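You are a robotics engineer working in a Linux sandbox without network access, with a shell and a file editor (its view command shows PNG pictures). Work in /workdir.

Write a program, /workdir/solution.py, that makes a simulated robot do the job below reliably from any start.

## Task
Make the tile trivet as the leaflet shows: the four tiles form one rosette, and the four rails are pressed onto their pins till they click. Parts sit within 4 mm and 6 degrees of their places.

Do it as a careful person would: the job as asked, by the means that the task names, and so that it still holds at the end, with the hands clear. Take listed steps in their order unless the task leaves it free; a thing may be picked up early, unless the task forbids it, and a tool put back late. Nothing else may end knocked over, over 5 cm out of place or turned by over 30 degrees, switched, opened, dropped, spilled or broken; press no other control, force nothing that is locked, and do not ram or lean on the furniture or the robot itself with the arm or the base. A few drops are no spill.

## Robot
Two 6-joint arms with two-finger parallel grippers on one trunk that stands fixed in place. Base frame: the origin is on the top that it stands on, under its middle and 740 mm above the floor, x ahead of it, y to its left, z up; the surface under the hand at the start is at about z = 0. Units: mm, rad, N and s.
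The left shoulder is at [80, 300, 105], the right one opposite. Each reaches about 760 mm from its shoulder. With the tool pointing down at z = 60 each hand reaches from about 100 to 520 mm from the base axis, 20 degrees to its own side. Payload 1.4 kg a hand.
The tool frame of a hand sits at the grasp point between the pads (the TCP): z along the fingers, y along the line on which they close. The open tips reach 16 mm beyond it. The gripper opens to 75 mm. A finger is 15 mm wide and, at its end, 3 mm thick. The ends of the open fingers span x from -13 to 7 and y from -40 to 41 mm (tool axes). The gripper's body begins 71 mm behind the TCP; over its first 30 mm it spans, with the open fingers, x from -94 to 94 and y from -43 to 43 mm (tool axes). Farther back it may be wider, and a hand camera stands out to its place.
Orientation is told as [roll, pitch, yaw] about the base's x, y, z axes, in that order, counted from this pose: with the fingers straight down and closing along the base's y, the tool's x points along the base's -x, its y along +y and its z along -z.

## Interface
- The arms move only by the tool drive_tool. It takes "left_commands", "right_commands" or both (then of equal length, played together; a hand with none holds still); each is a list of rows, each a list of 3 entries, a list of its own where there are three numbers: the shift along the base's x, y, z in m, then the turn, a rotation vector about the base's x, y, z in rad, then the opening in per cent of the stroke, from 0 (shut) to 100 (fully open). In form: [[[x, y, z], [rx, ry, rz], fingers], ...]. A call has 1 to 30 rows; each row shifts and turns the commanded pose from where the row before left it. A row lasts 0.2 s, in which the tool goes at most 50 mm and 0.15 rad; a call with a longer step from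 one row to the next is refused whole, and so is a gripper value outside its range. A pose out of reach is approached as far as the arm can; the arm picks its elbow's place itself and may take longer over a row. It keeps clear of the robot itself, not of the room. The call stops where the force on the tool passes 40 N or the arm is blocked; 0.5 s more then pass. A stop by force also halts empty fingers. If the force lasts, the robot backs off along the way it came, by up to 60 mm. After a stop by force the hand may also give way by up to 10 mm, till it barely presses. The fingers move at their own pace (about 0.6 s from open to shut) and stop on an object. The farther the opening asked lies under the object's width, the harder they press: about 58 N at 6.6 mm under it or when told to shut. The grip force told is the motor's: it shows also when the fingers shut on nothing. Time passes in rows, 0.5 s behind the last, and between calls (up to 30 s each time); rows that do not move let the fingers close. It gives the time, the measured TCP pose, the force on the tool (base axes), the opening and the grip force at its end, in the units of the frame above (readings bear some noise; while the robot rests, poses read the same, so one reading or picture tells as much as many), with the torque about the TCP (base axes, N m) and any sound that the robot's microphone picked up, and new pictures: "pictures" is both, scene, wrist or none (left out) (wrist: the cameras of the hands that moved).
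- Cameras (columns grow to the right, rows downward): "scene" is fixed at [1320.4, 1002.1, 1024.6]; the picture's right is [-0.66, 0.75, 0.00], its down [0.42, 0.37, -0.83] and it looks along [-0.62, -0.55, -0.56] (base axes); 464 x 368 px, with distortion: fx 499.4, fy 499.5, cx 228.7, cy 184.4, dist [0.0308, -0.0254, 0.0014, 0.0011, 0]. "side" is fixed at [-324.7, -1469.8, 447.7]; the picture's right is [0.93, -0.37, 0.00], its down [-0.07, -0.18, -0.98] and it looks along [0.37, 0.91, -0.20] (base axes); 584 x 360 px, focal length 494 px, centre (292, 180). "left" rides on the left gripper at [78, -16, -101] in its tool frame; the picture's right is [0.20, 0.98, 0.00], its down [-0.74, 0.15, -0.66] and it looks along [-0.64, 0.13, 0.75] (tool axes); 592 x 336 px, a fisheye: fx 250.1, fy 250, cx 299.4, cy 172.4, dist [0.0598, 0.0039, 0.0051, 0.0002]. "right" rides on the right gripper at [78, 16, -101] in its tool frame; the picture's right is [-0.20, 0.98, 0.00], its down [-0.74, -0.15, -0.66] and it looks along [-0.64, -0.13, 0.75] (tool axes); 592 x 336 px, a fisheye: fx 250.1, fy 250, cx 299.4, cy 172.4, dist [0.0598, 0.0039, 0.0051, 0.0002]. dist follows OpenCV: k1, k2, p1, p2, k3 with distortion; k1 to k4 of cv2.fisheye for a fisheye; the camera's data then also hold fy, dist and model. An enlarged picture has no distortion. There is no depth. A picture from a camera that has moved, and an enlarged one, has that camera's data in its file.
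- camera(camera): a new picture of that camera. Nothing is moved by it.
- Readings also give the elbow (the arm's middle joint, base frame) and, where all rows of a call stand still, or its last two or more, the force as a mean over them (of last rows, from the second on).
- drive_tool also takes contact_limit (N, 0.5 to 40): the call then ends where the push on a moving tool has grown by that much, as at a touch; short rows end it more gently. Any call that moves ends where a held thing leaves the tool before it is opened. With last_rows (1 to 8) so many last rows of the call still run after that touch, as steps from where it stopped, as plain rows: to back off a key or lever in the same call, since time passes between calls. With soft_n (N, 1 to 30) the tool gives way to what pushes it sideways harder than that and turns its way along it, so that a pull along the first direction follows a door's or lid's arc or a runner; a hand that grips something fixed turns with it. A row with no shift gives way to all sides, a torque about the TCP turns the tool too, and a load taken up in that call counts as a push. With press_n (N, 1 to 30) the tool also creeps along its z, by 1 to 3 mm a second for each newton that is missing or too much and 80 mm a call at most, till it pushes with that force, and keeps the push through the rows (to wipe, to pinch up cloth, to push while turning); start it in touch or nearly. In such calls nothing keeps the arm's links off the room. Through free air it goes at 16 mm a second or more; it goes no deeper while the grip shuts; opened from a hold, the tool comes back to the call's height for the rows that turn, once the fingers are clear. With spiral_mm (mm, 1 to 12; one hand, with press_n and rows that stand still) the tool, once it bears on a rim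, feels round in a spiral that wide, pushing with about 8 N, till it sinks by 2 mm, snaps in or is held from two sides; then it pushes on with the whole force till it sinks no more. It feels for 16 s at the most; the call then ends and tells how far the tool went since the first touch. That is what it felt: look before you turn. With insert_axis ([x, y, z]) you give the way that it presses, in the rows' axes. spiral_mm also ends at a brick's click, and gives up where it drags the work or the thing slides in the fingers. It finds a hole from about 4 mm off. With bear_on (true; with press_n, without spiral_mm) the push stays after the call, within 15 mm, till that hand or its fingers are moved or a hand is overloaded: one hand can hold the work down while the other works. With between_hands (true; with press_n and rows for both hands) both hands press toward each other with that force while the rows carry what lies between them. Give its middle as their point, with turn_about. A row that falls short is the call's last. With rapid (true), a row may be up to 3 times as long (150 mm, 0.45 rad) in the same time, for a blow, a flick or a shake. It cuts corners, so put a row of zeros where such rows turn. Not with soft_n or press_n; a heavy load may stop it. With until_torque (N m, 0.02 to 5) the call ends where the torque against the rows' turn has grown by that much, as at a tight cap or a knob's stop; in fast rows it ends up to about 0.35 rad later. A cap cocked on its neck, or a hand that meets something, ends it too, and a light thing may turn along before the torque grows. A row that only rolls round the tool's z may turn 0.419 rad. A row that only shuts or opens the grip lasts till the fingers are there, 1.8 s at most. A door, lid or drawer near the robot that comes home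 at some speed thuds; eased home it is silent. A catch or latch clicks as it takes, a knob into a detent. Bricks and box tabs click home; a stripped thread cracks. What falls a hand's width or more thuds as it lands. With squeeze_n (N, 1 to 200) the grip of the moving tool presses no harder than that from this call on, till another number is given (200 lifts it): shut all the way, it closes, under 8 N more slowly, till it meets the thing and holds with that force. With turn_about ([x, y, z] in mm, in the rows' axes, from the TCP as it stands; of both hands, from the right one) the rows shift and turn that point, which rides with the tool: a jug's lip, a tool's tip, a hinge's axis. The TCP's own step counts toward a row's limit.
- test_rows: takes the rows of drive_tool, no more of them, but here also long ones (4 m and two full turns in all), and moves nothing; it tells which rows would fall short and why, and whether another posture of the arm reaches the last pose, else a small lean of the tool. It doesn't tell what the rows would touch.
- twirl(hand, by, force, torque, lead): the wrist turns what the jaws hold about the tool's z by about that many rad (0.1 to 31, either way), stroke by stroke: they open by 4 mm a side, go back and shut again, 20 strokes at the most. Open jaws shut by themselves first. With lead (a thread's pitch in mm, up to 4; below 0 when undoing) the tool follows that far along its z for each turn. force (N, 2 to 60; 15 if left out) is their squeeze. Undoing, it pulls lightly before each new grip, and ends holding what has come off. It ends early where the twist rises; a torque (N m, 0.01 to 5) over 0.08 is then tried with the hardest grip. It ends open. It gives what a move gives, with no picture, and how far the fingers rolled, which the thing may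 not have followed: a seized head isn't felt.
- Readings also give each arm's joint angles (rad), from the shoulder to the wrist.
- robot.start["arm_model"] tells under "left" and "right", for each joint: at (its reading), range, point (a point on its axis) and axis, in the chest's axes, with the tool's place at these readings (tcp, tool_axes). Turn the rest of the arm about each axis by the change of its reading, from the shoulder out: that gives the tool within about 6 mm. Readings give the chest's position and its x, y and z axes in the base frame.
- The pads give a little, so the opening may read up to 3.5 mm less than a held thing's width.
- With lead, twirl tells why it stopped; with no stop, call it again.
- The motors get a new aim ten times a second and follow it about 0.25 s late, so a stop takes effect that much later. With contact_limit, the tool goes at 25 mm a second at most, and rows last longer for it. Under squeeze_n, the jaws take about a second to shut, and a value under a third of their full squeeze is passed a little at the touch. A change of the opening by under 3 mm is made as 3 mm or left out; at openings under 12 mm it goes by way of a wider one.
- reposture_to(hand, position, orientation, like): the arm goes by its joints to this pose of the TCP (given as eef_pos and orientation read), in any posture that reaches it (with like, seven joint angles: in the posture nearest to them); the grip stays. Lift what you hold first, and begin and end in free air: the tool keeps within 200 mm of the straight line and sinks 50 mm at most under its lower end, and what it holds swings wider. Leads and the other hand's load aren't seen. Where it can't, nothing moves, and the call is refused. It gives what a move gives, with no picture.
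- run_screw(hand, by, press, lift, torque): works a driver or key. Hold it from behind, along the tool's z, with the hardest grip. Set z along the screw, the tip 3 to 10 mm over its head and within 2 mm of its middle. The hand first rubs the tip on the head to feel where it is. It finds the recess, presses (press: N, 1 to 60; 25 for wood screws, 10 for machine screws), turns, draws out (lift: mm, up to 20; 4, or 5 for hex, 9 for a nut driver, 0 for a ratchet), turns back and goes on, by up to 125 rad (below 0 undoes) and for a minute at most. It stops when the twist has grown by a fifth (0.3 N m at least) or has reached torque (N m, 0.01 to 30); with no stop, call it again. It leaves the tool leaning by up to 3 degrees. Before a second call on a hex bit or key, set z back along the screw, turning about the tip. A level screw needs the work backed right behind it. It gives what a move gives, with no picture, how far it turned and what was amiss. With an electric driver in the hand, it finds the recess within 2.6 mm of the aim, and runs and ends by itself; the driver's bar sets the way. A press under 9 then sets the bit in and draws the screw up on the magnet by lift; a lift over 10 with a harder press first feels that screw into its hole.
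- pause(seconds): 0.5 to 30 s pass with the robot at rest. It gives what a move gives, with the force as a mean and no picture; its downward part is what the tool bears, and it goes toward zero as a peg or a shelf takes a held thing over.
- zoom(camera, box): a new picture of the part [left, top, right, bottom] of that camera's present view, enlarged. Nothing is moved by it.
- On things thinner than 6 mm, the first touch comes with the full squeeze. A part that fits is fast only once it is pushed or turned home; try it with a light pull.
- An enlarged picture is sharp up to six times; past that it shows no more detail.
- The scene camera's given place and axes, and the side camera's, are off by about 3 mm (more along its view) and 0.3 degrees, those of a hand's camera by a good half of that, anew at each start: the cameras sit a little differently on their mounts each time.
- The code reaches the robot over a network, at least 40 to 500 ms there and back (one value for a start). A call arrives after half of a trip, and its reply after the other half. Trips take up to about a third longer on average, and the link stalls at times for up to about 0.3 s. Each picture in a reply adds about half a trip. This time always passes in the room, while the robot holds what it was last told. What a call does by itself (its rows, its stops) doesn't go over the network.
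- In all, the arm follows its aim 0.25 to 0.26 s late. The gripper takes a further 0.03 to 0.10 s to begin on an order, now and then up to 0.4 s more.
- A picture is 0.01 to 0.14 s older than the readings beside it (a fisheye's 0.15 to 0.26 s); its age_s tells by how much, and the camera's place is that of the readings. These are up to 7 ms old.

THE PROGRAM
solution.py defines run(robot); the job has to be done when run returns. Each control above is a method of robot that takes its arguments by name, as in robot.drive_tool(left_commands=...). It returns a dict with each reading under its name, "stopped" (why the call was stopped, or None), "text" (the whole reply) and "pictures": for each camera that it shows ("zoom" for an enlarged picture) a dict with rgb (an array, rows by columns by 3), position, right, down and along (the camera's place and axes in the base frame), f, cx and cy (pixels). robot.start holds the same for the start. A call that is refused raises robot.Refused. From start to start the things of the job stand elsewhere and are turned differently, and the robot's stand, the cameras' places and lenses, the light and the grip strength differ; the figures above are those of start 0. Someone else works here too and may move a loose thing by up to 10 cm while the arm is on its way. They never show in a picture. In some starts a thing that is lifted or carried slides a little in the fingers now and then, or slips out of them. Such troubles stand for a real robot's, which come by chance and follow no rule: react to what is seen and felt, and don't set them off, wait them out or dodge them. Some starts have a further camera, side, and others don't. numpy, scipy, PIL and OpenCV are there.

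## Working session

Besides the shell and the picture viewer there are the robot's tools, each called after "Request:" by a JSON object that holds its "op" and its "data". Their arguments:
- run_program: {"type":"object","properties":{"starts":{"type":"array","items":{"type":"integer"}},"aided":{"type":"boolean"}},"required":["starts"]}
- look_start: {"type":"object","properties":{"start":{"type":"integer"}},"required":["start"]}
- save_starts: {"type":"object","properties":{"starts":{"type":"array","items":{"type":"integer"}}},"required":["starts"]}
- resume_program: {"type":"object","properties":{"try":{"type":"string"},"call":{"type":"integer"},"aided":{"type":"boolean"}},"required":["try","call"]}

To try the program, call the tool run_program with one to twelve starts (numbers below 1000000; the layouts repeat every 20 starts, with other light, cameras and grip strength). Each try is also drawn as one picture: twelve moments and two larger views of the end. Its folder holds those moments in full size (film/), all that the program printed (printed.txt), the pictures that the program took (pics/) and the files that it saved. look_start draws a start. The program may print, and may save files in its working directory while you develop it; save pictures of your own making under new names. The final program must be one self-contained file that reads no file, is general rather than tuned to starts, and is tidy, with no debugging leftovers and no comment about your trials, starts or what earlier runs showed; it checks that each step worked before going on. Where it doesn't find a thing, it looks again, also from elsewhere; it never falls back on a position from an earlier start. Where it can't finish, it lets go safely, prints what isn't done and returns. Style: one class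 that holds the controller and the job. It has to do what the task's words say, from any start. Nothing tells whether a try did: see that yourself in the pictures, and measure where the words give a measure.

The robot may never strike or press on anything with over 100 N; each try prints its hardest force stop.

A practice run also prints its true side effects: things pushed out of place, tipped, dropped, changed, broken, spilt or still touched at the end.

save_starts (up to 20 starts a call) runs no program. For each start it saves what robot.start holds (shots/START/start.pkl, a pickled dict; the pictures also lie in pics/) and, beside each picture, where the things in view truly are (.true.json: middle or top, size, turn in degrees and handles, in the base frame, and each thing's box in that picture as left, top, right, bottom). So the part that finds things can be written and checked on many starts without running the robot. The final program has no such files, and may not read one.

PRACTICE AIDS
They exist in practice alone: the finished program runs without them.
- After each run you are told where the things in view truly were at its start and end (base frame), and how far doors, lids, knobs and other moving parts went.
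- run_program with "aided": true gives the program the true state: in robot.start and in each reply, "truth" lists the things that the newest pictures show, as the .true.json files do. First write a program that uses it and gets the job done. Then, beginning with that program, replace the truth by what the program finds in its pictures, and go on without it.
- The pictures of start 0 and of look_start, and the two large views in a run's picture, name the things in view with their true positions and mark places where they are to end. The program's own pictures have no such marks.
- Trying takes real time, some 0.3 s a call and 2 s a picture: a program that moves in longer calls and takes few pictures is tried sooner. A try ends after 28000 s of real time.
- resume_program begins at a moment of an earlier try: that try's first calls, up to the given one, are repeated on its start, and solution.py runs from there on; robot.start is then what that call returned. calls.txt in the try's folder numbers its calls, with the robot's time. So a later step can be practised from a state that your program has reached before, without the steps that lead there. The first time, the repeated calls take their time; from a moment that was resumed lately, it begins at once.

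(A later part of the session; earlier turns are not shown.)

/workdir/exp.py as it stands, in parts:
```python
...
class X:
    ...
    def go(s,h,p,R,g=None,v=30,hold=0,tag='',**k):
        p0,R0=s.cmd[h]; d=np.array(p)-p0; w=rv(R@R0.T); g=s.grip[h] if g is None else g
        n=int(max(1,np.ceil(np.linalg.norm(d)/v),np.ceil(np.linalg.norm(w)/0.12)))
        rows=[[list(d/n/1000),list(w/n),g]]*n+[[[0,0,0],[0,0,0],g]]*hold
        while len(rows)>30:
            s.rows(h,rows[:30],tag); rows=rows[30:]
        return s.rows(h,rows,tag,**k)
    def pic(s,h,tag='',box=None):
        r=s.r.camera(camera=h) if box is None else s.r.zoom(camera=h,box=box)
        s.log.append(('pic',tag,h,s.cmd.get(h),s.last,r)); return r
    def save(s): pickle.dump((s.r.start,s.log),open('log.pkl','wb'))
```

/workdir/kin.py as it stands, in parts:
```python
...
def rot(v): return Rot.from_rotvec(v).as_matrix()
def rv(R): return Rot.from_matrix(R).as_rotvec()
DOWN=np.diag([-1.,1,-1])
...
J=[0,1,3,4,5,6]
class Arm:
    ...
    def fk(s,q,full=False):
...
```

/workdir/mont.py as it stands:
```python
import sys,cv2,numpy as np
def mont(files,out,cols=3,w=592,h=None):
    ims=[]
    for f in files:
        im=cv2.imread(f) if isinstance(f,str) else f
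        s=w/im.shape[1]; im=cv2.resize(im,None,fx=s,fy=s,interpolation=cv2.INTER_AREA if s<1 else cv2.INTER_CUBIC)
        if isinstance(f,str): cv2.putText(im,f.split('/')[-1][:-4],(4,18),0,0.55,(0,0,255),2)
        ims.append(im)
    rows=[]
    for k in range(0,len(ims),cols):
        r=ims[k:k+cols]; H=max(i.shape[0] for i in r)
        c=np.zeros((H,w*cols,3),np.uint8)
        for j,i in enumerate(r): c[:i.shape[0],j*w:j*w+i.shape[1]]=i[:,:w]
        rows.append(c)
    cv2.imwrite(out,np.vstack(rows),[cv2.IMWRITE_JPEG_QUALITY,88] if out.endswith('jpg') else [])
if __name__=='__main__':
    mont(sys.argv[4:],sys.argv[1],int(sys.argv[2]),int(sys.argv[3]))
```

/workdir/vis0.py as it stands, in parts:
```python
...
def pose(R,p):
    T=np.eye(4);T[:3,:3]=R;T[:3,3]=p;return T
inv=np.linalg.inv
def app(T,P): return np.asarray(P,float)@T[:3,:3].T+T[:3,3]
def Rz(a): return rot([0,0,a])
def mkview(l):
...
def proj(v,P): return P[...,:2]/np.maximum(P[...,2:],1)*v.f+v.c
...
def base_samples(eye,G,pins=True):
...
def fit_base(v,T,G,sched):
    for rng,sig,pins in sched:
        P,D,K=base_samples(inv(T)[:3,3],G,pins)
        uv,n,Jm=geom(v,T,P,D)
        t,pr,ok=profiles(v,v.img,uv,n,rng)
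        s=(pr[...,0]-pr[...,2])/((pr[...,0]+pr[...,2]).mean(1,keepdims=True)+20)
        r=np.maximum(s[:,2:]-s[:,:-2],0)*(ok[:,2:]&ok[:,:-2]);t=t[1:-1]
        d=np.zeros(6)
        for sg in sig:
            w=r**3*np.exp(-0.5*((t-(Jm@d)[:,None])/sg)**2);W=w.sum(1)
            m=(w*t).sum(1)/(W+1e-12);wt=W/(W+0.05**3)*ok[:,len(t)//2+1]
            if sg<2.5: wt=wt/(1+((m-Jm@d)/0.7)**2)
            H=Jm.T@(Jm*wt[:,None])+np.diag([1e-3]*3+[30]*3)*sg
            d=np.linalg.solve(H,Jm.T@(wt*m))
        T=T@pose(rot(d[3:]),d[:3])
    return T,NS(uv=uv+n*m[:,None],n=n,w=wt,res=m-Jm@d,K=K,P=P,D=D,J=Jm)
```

View /workdir/v/m.jpg

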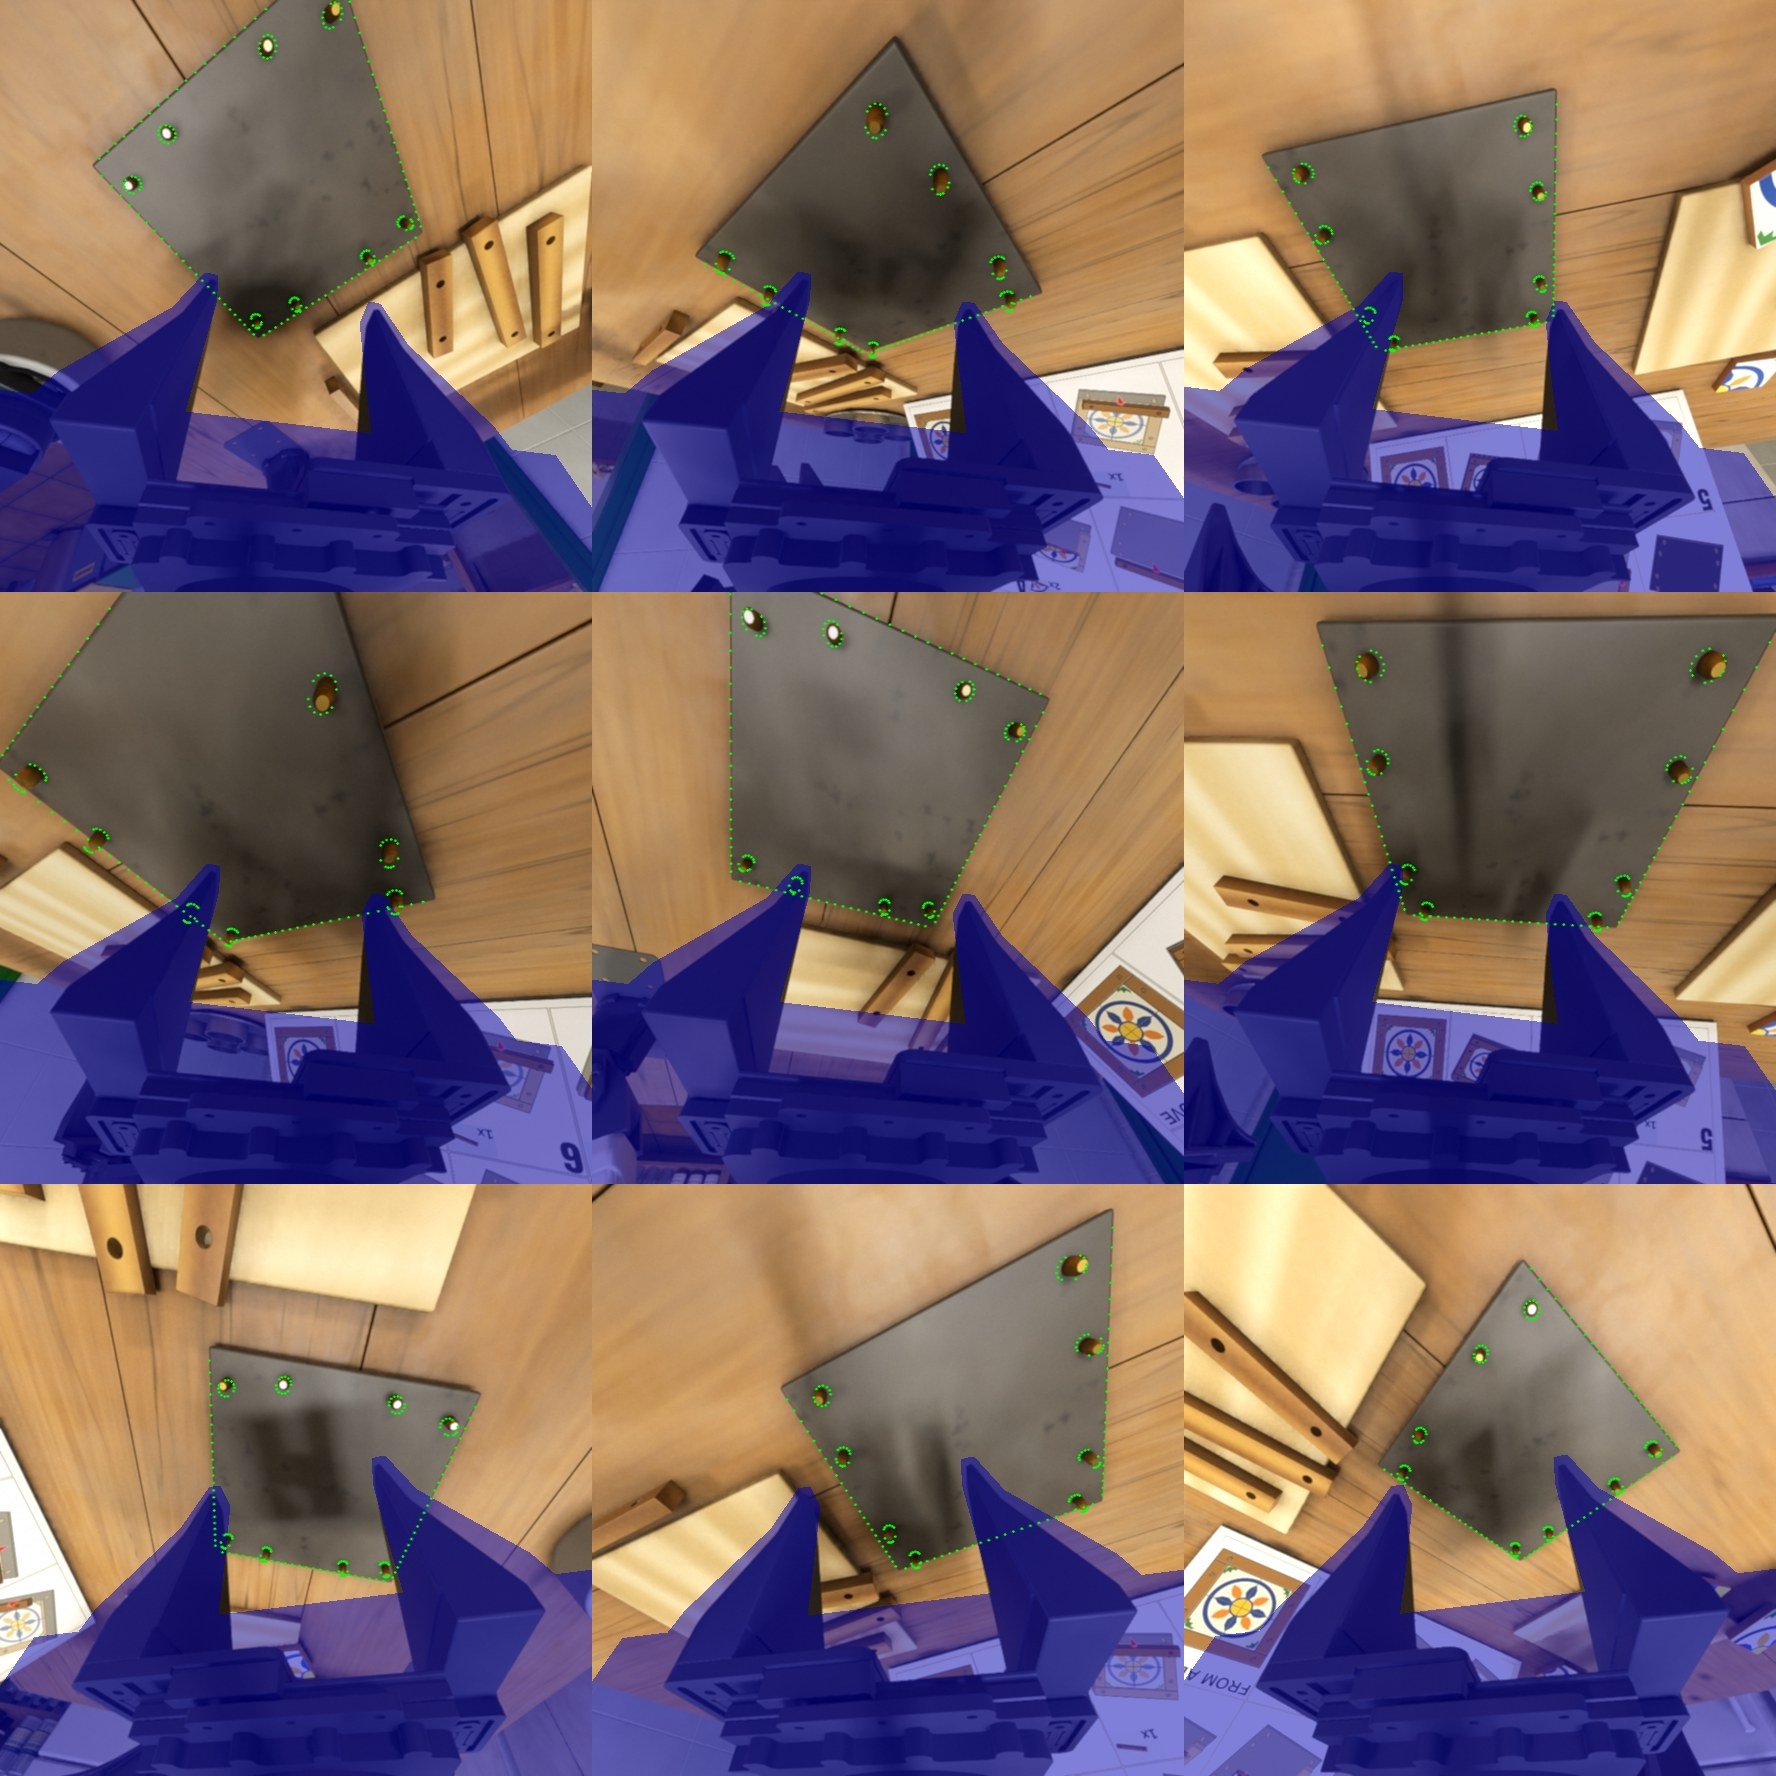

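```bash
cd /workdir; cat > t2.py <<'E'
import pickle
from vis0 import *
import vis0
from scipy.optimize import least_squares
np.set_printoptions(precision=2,suppress=True,linewidth=160)
st,log=pickle.load(open('runs/005_start9/log.pkl','rb'))
V=pickle.load(open('V9.pkl','rb'))
B=pose(Rz(-np.pi/2),[245,-8,0])
# re-init the bad ones
for v in V:
    E=B@inv(v.T)@inv(v.mount)
    if v.h=='left' and np.linalg.norm(rv(E[:3,:3]@v.tool[:3,:3].T))>0.03:
        Et=pose(rot(np.radians([.5,-.5,-.45]))@v.tool[:3,:3],v.tool[:3,3]+[-2,2.5,0])
        v.T,o=fit_base(v,inv(Et@v.mount)@B,G,[(12,[6,5,4,3,2],True),(6,[3,2,2],True)])
G=dict(G)
def mk(x): return dict(h=82.5,zt=x[0],pl=(x[1],x[2]),ps=(x[3],x[4]),r0=x[5],r1=x[6],zs=x[7],ztip=22.)
x=np.array([10,63,70.5,70.5,35,4,2.4,18.])
for it in range(6):
    H=np.zeros((8,8));g=np.zeros(8);ss=0;n=0
    for v in V:
        v.T,o=fit_base(v,v.T,mk(x),[(6,[3,2,2],True),(5,[2,2],True)])
        eye=inv(v.T)[:3,3]
        P0=base_samples(eye,mk(x))[0]
        if len(P0)!=len(o.P): continue
        Jg=np.array([((base_samples(eye,mk(x+1e-3*e))[0]-P0)/1e-3*o.J[:,:3]).sum(1) for e in np.eye(8)]).T
        Jg[np.abs(Jg)>50]=0
        W=o.w[:,None];A=o.J.T@(o.J*W);Bm=o.J.T@(Jg*W)
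        Jr=Jg-o.J@np.linalg.solve(A,Bm)
        H+=Jr.T@(Jr*W);g+=Jr.T@(o.w*o.res);ss+=(o.w*o.res**2).sum();n+=o.w.sum()
    x=x+np.linalg.solve(H+np.eye(8),g)*1.3;print(x,np.sqrt(ss/n))
pickle.dump(V,open('V9b.pkl','wb'))
for h in('left','right'):
    arm=Arm(st,h);Vs=[v for v in V if v.h==h]
    M0=np.mean([v.mount for v in Vs],0);M0[:3,:3]=Rot.from_matrix(M0[:3,:3]).as_matrix()
    def res(a,flex):
        out=[]
        for v in Vs:
            p0,R0,Jm,P=arm.fk(v.q,True)
            dq=a[:6].copy()
            if flex:
                tau=np.array([np.cross(arm.fk(v.q,True)[2][3:,i],(P[4]*.6+P[2]*.4 if i==1 else P[4]*.7+p0*.3)-P[i])[2] for i in range(6)])/300
                dq[1:5]+=a[15:19]*tau[1:5]
            p,R=arm.fk(v.q+dq)
            C=pose(R,p)@inv(pose(R0,p0))@v.cam@pose(rot(a[6:9]),a[9:12])
            Bw=pose(Rz(a[14]),[0,0,0])@pose(B[:3,:3],[0,0,0]);Bw[:3,3]=B[:3,3]+[a[12],a[13],0]
            T=inv(C)@Bw
            E=inv(v.T)@T
            out.append(np.r_[E[:3,3],rv(E[:3,:3])*100])
        return np.array(out)
    for flex in(0,1):
        pri=np.r_[[.05]*6,[.004]*3,[2]*3,.4,.4,.006,[.03]*4]
        s=least_squares(lambda a:np.r_[res(a,flex).ravel()/.4,a/pri],np.zeros(19),loss='soft_l1',x_scale=pri)
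        a=s.x;r=res(a,flex)
        print(h,flex,'dq deg',np.degrees(a[:6]),'mount',np.degrees(a[6:9]),a[9:12],'base',a[12:14],np.degrees(a[14]),'flex',np.degrees(a[15:]))
        print(' rms',r.std(0),'max',np.abs(r).max(0))
E
python3 t2.py
```

```text
[11.02 64.29 70.99 70.98 34.21  2.79  1.61 19.71] 0.5498683030389593
[11.71 64.42 71.07 71.09 34.24  2.69  1.78 20.48] 0.3868950747683341
[11.97 64.49 71.13 71.16 34.27  2.62  1.84 20.82] 0.37394893748618946
[12.03 64.54 71.17 71.2  34.29  2.57  1.79 20.93] 0.3708202570930407
[11.91 64.57 71.2  71.22 34.31  2.54  1.59 20.84] 0.37040137444507326
[11.96 64.59 71.22 71.24 34.32  2.52  1.59 20.89] 0.37028561306258284
left 0 dq deg [ 0.1  -0.05  0.98 -0.87  0.42 -0.55] mount [-0.12 -0.06 -0.04] [-0.16  1.2  -6.57] base [-0.08  0.21] -0.13240985201443925 flex [0. 0. 0. 0.]
 rms [0.52 0.73 0.58 0.27 0.45 0.36] max [1.04 1.33 1.59 0.95 1.13 0.72]
left 1 dq deg [ 0.09 -0.56 -0.36 -0.46  0.45 -0.58] mount [-0.08 -0.08 -0.05] [-0.24 -0.77 -4.16] base [0.   0.06] -0.1572268943050254 flex [-0.38 -0.87 -2.18 -0.5 ]
 rms [0.37 0.73 0.57 0.29 0.39 0.36] max [0.85 1.62 1.58 1.06 1.1  0.72]
right 0 dq deg [-0.99  0.98  0.69  1.22  1.81 -1.34] mount [-0.2  -0.01 -0.03] [ 0.53  1.31 -5.94] base [-0.72 -5.66] -1.2059495025691396 flex [0. 0. 0. 0.]
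 rms [0.7  0.68 0.65 0.36 0.36 0.32] max [1.6  1.71 1.71 1.04 0.83 0.67]
right 1 dq deg [-0.89  0.8  -1.18  1.82  1.83 -1.41] mount [-0.19 -0.01 -0.06] [ 0.73 -1.05 -3.1 ] base [-0.7  -4.63] -1.0196601925268696 flex [-0.21 -1.08 -1.88  0.62]
 rms [0.64 0.56 0.61 0.32 0.39 0.32] max [1.13 1.4  1.65 0.91 1.06 0.68]
```

```bash
cd /workdir; cat > solution.py <<'E'
import sys; sys.path.insert(0,'/workdir')
from exp import *
def run(robot):
    x=X(robot)
    Rz=lambda a: rot([0,0,np.radians(a)])
    Ry=lambda a: rot([0,np.radians(a),0])
    def zoom_at(h,P,half,tag):
        z=robot.camera(camera=h)['pictures'][h] if P is None else None
        p,R=x.pose(h); s=1 if h=='left' else -1
        C=np.array([77.2,-16.3*s,-101.5]);A=np.array([[0.2014*s,0.9795,0],[-0.7384,0.1518*s,-0.657],[-0.6436,0.1323*s,0.7539]])
        d=A@(R.T@(np.array(P)-p)-C); r=np.hypot(d[0],d[1]); th=np.arctan2(r,d[2])
        uv=d[:2]/r*th*(1+.0598*th**2)*250+[299.4,172.4]
        uv=np.clip(uv,half,[592-half,336-half])
        x.pic(h,tag,[int(uv[0]-half),int(uv[1]-half),int(uv[0]+half),int(uv[1]+half)])
    h='left'
    # base at (245,104) yaw -91
    c=np.array([245,104,0.])
    x.go(h,[300,250,110],DOWN)
    x.go(h,c+[20,135,60],Rz(-90)@Ry(-15)@DOWN); x.go(h,c+[20,135,40],Rz(-90)@Ry(-15)@DOWN,hold=2)
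    x.pic(h,'all',[150,0,450,300]); zoom_at(h,c+[34,71,14],50,'pin'); zoom_at(h,c+[60,71,14],50,'pin')
    x.go(h,c+[45,30,50],Rz(-90)@DOWN,hold=2)
    x.pic(h,'all',[150,0,450,300]); zoom_at(h,c+[34,71,14],50,'pin'); zoom_at(h,c+[70,64,14],50,'pin')
    x.go(h,[294+45,260,90],DOWN);x.go(h,[294+45,260,45],DOWN,hold=2); zoom_at(h,[294,260,20],90,'tile')
    x.go(h,[294+70,260,45],Ry(15)@DOWN,hold=2); zoom_at(h,[294,260,20],80,'tile')
    h='right'
    x.go(h,[363,-173,100],Rz(90)@DOWN)
    x.go(h,[363,-173,45],Rz(90)@DOWN,hold=2); x.pic(h,'rail',[150,0,450,300]); zoom_at(h,[363,-173-64,23],50,'hole')
    x.go(h,[363+40,-173,50],DOWN,hold=2); x.pic(h,'rail',[120,0,480,300])
    x.go(h,[296+50,-110,50],DOWN,hold=2); x.pic(h,'rail',[150,0,450,300])
    x.save()
E
```

```text
(no output)
```

Request:
{"op": "run_program", "data": {"starts": [17]}}

```text
start 17: the program ran to its end; ended at 27 s after 23 calls; force stops 0; side effects: none; picture: runs/006_start17/film.png
truly, at the start (base frame, mm): trivet base middle [245.0, 104.0, 11.0], turned -91.0 degrees; patterned tile middle [465.0, 428.0, 5.0], turned 82.0 degrees; patterned tile middle [294.0, 260.0, 15.0], turned 11.0 degrees; patterned tile middle [222.0, 429.0, 15.0], turned 53.0 degrees; patterned tile middle [201.0, 324.0, 10.0], turned -99.0 degrees; long rail middle [420.0, -173.0, 17.0], turned -90.0 degrees; short rail middle [296.0, -110.0, 17.0], turned 172.0 degrees; long rail middle [363.0, -173.0, 17.0], turned -90.0 degrees; short rail middle [162.0, -194.0, 7.0], turned -28.0 degrees; tile board middle [330.0, 338.0, 5.0], turned -86.0 degrees; rail board middle [335.0, -173.0, 5.0], turned -90.0 degrees; jar carrier middle [575.0, -263.0, 16.0], turned -90.0 degrees;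 trivet leaflet middle [584.0, 91.0, 133.0], turned -88.0 degrees
truly, at the end (base frame, mm): trivet base middle [245.0, 104.0, 11.0], turned -91.0 degrees; patterned tile middle [465.0, 428.0, 5.0], turned 82.0 degrees; patterned tile middle [294.0, 260.0, 15.0], turned 11.0 degrees; patterned tile middle [222.0, 429.0, 15.0], turned 53.0 degrees; patterned tile middle [201.0, 324.0, 10.0], turned -99.0 degrees; long rail middle [420.0, -173.0, 17.0], turned -90.0 degrees; short rail middle [296.0, -110.0, 17.0], turned 172.0 degrees; long rail middle [363.0, -173.0, 17.0], turned -90.0 degrees; short rail middle [162.0, -194.0, 7.0], turned -28.0 degrees; rail board middle [335.0, -173.0, 5.0], turned -90.0 degrees; tile board middle [330.0, 338.0, 5.0], turned -86.0 degrees; trivet leaflet middle [584.0, 91.0, 133.0], turned -88.0 degrees; jar carrier middle [575.0, -263.0, 16.0], turned -90.0 degrees
 t 1.4 cmd [300. 250. 110.] meas-cmd [-0.1  0.8 -1. ] [-0.29  0.23 -0.29] F [5.9, -1.3, 1.9] gap 74.9 None
 t 5.0 cmd [265. 239.  60.] meas-cmd [ 1.1  1.5 -1. ] [0.22 0.17 0.4 ] F [2.4, -0.1, 0.7] gap 74.9 None
 t 6.2 cmd [265. 239.  40.] meas-cmd [0.4 1.1 0.7] [ 0.22 -0.11  0.25] F [-0.2, 0.2, 0.8] gap 74.9 None
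 t 8.7 cmd [290. 134.  50.] meas-cmd [-0.8 -0.3 -2.4] [-0.4   0.   -0.18] F [-0.2, 1.8, 0.1] gap 74.9 None
 t 12.7 cmd [339. 260.  90.] meas-cmd [-1.4 -1.2 -0.6] [-0.   -0.4  -0.29] F [-0.4, 0.1, -0.4] gap 74.9 None
 t 14.1 cmd [339. 260.  45.] meas-cmd [-1.  -1.6  0.5] [-0.   -0.4  -0.29] F [-0.5, 0.3, 0.7] gap 74.9 None
 t 15.9 cmd [364. 260.  45.] meas-cmd [-1.3 -0.9  0.4] [ 0.17  0.01 -0.04] F [-3.2, -0.4, 0.7] gap 74.9 None
 t 19.5 cmd [ 363. -173.  100.] meas-cmd [ 0.5 -0.5 -3. ] [-0.11  0.17 -0.5 ] F [3.3, 0.8, 0.7] gap 74.9 None
 t 21.0 cmd [ 363. -173.   45.] meas-cmd [-0.4 -1.1  0.5] [ 0.17 -0.29 -0.28] F [0.2, -0.3, 1.0] gap 74.9 None
 t 25.2 cmd [ 403. -173.   50.] meas-cmd [0.1 1.  0.7] [ 0.   -0.29  0.4 ] F [0.2, 0.2, 0.4] gap 74.9 None
 t 27.1 cmd [ 346. -110.   50.] meas-cmd [ 0.1  1.4 -1.4] [-0.12  0.4   0.17] F [2.4, 0.1, 0.3] gap 74.9 None
```

```bash
cd /workdir; python3 - <<'E'
import pickle,cv2,numpy as np,glob
from mont import mont
st,log=pickle.load(open(sorted(glob.glob('runs/*_start17/log.pkl'))[-1],'rb'))
P=[l for l in log if l[0]=='pic']
g=lambda l:np.ascontiguousarray(l[5]['pictures']['zoom']['rgb'][:,:,::-1])
mont([g(l) for l in P],'v/m.jpg',4,480)
E
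```

```text
(no output)
```

View /workdir/v/m.jpg

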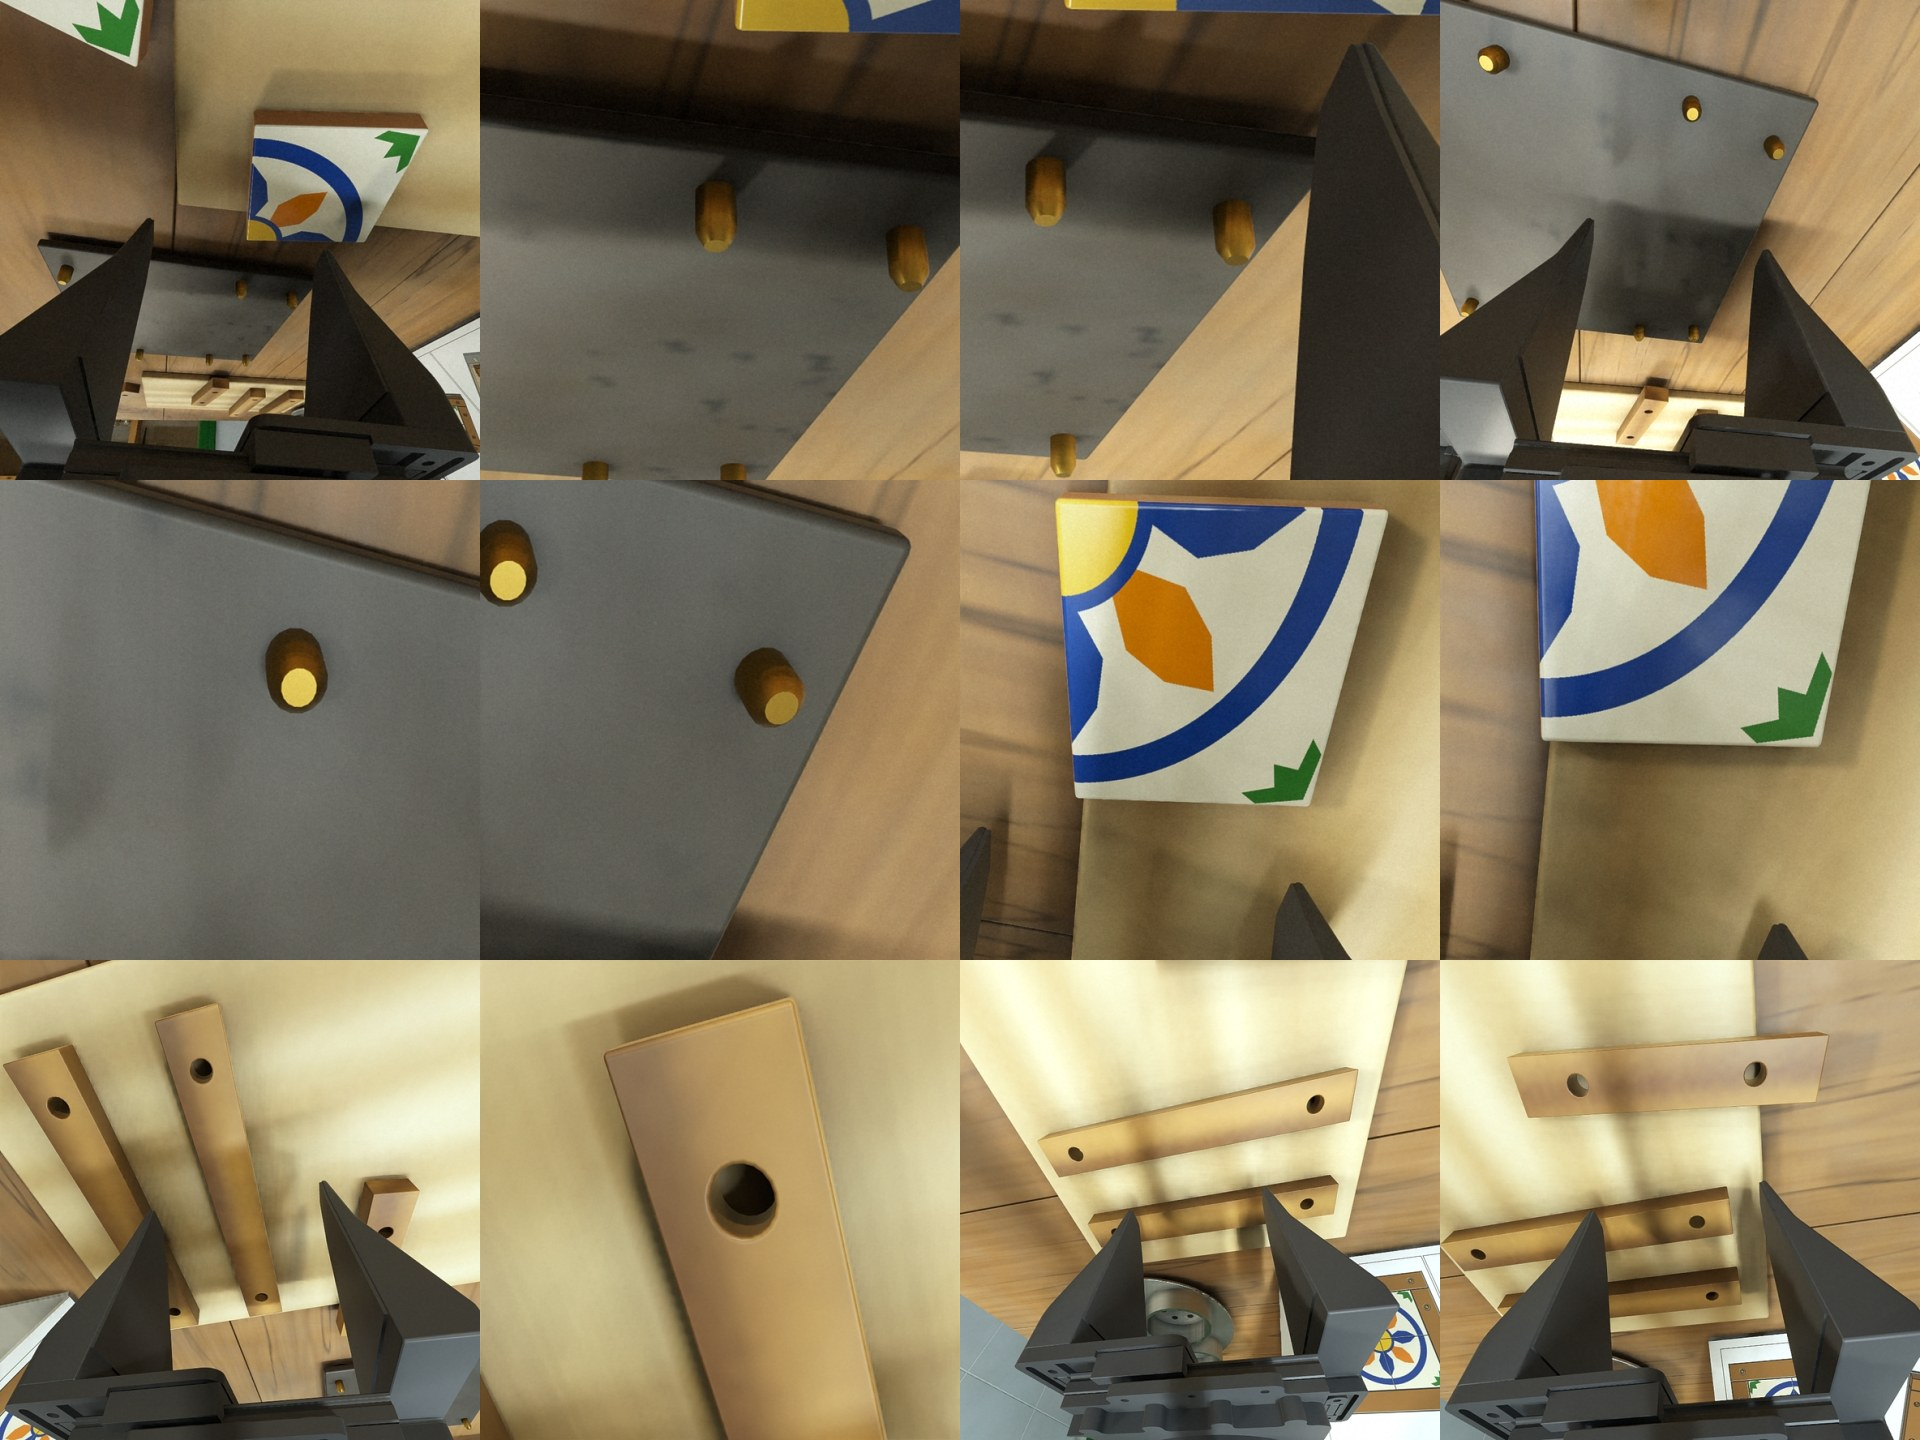

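```bash
cd /workdir; python3 - <<'E'
import re
s=open('vis0.py').read()
s=s.replace("""        r=np.maximum(s[:,2:]""","""        sb=-pr[...,2]/(pr[...,2].mean(1,keepdims=True)+10)*0.6
        s=np.where(K[:,None]<0,s,sb)
        r=np.maximum(s[:,2:]""")
open('vis0.py','w').write(s)
E
cat > t3.py <<'E'
import pickle
from vis0 import *
from mont import mont
np.set_printoptions(precision=2,suppress=True,linewidth=160)
st,log=pickle.load(open('runs/006_start17/log.pkl','rb'))
W=[mkview(l) for l in log if l[0]=='pic']
pickle.dump(W,open('V17.pkl','wb'))
V=pickle.load(open('V9b.pkl','rb'))
def mk(x): return dict(h=82.5,zt=x[0],pl=(x[1],x[2]),ps=(x[3],x[4]),r0=x[5],r1=x[6],zs=x[7],ztip=22.)
x=np.array([11,64.5,71,71,34.2,3.5,2.1,18.5])
B=pose(Rz(np.radians(-91)),[245,104,0])
for i in(0,3):
    v=W[i];T=inv(v.cam)@B
    T,o=fit_base(v,T,mk(x),[(30,[20,15,10,6],True),(15,[8,5,3],True),(10,[5,4,3,2],True),(6,[3,2,2],True)])
    for j in range(3):
        W[i+j].T=T
        if j: W[i+j].T,o=fit_base(W[i+j],T,mk(x),[(10,[5,4,3,2],True)])
V=V+W[:6]
for it in range(8):
    H=np.zeros((8,8));g=np.zeros(8);ss=0;n=0
    for v in V:
        v.T,o=fit_base(v,v.T,mk(x),[(6,[3,2,2],True),(5,[2,2],True)])
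        eye=inv(v.T)[:3,3]
        P0=base_samples(eye,mk(x))[0]
        if len(P0)!=len(o.P): continue
        Jg=np.array([((base_samples(eye,mk(x+1e-3*e))[0]-P0)/1e-3*o.J[:,:3]).sum(1) for e in np.eye(8)]).T
        Jg[np.abs(Jg)>50]=0
        Wt=o.w[:,None];A=o.J.T@(o.J*Wt);Bm=o.J.T@(Jg*Wt)
        Jr=Jg-o.J@np.linalg.solve(A+1e-3*np.eye(6),Bm)
        H+=Jr.T@(Jr*Wt);g+=Jr.T@(o.w*o.res);ss+=(o.w*o.res**2).sum();n+=o.w.sum()
    x=x+np.linalg.solve(H+np.eye(8),g)*1.3;print(x,np.sqrt(ss/n))
pickle.dump(V[:44],open('V9c.pkl','wb'))
ims=[]
for v in W[:6]:
    P=base_samples(inv(v.T)[:3,3],mk(x))[0]
    im=(255*(v.img[:,:,::-1]/255)**.6).astype(np.uint8).copy()
    for p in proj(v,app(v.T,P)): cv2.circle(im,tuple(int(a*16) for a in p),12,(0,255,0),-1,cv2.LINE_AA,4)
    for z in(0,3,x[0]):
      for p in proj(v,app(v.T,[[-82.5,y,z] for y in range(-82,83,5)])): cv2.circle(im,tuple(int(a*16) for a in p),12,(0,0,255),-1,cv2.LINE_AA,4)
    ims.append(im)
mont(ims,'v/m.jpg',3,592)
E
python3 t3.py
```

```text
[11.55 64.34 70.86 70.85 34.17  3.33  2.23 19.88] 0.3524918490130282
[11.23 64.3  70.84 70.83 34.17  3.3   1.68 19.67] 0.3027130005917235
[11.07 64.31 70.84 70.83 34.17  3.32  1.38 19.31] 0.2975004630389277
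[10.99 64.31 70.85 70.83 34.17  3.32  1.23 19.12] 0.296874189784804
[10.95 64.32 70.85 70.83 34.18  3.33  1.15 19.03] 0.29727942633470167
[10.93 64.32 70.85 70.83 34.18  3.33  1.11 18.98] 0.2974594975657409
[10.91 64.32 70.85 70.83 34.18  3.33  1.08 18.95] 0.2975251092275208
[10.9  64.32 70.85 70.83 34.18  3.33  1.06 18.93] 0.29766212419025917
```

View /workdir/v/m.jpg

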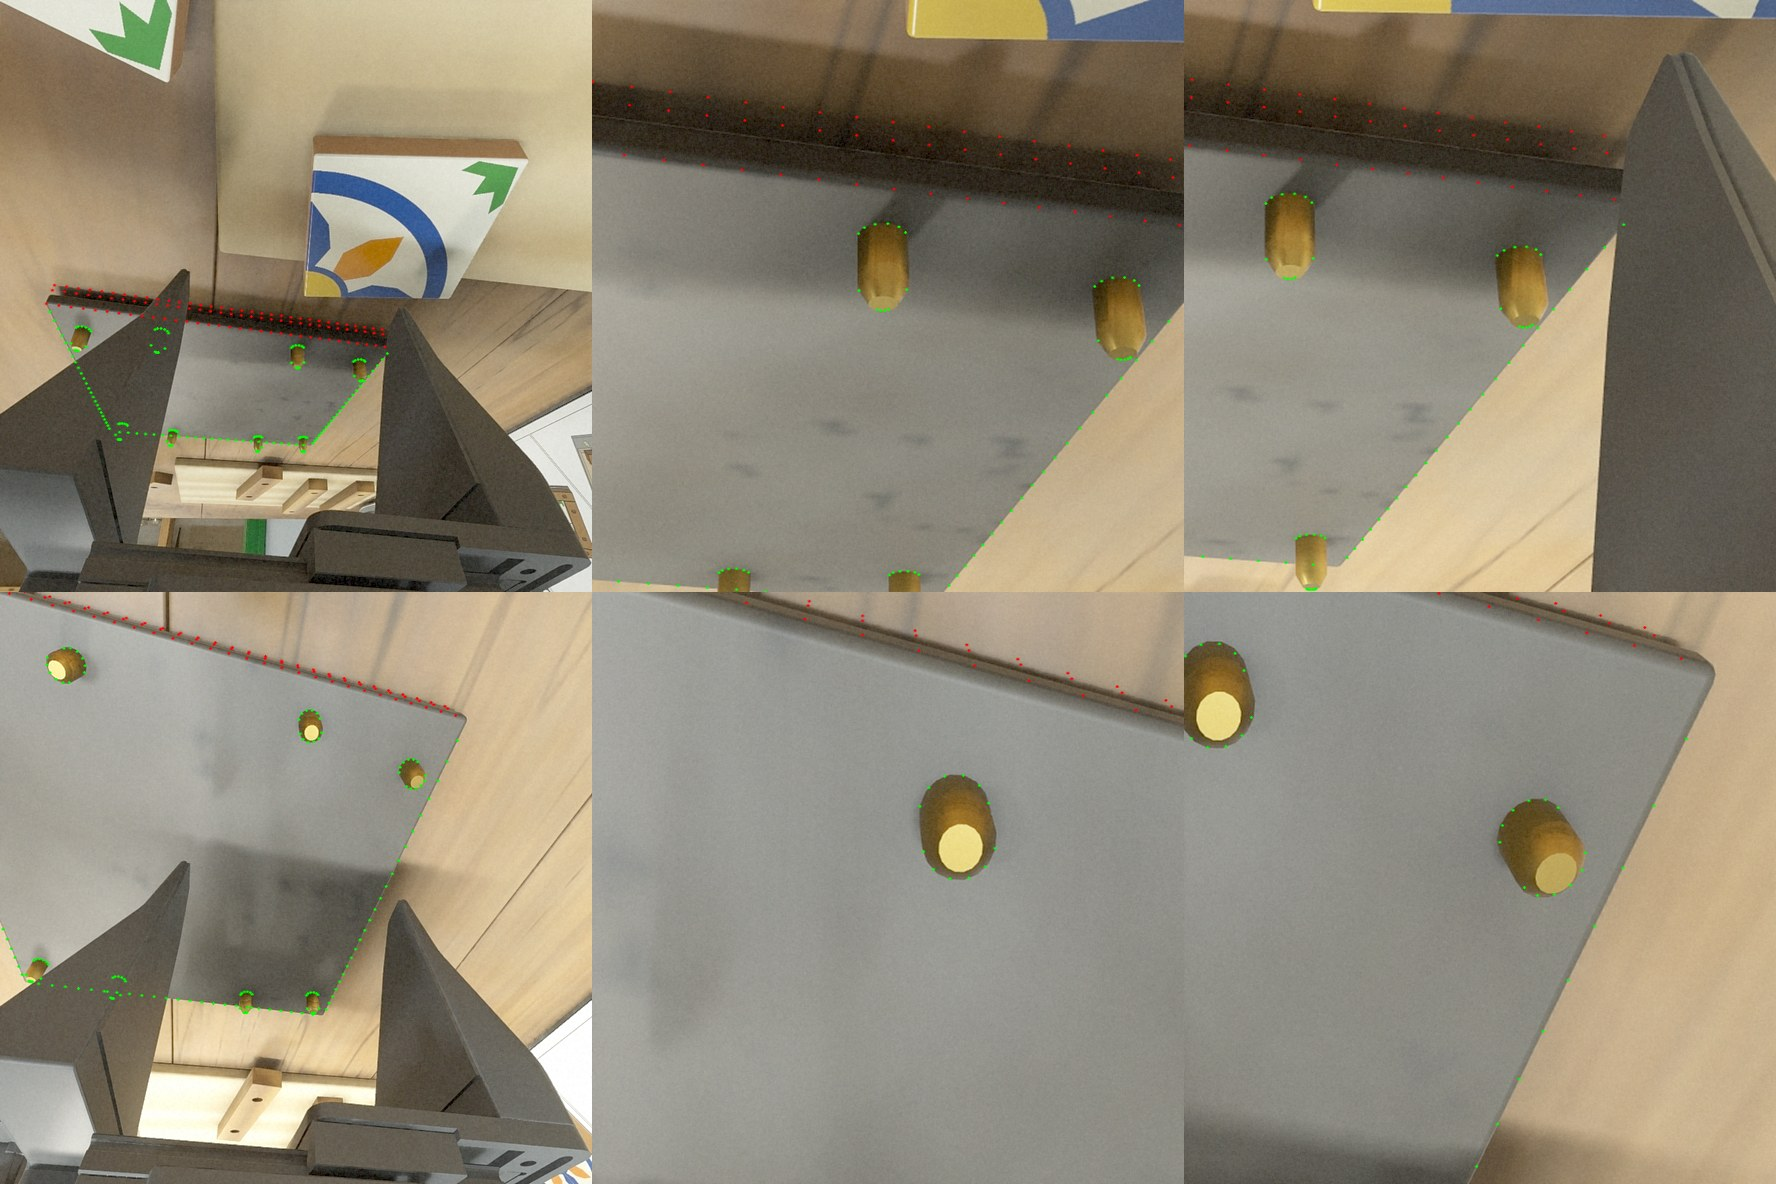

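```bash
cd /workdir
cat > t4.py <<'E'
import pickle
from vis0 import *
W=pickle.load(open('V17.pkl','rb'))
im=W[6].img[:,:,::-1].astype(np.uint8)
big=cv2.resize(im,None,fx=2,fy=2,interpolation=cv2.INTER_CUBIC)[:850,200:1100]
k=592/480
src=np.float32([[96,18],[428,30],[349,326],[116,317]])*k
H=cv2.getPerspectiveTransform(src,np.float32([[2,2],[60,2],[60,60],[2,60]])*14)
r=cv2.warpPerspective(im,H,(62*14,62*14),flags=cv2.INTER_CUBIC)
for i in range(0,60,5):
    a=(i+2)*14;cv2.line(r,(a,0),(a,900),(0,0,0),1);cv2.line(r,(0,a),(900,a),(0,0,0),1);cv2.putText(r,str(i),(a,14),0,.5,(0,0,255),2);cv2.putText(r,str(i),(0,a),0,.5,(0,0,255),2)
cv2.imwrite('v/m.jpg',np.hstack([big,r[:850]]))
E
python3 t4.py
```

```text
(no output)
```

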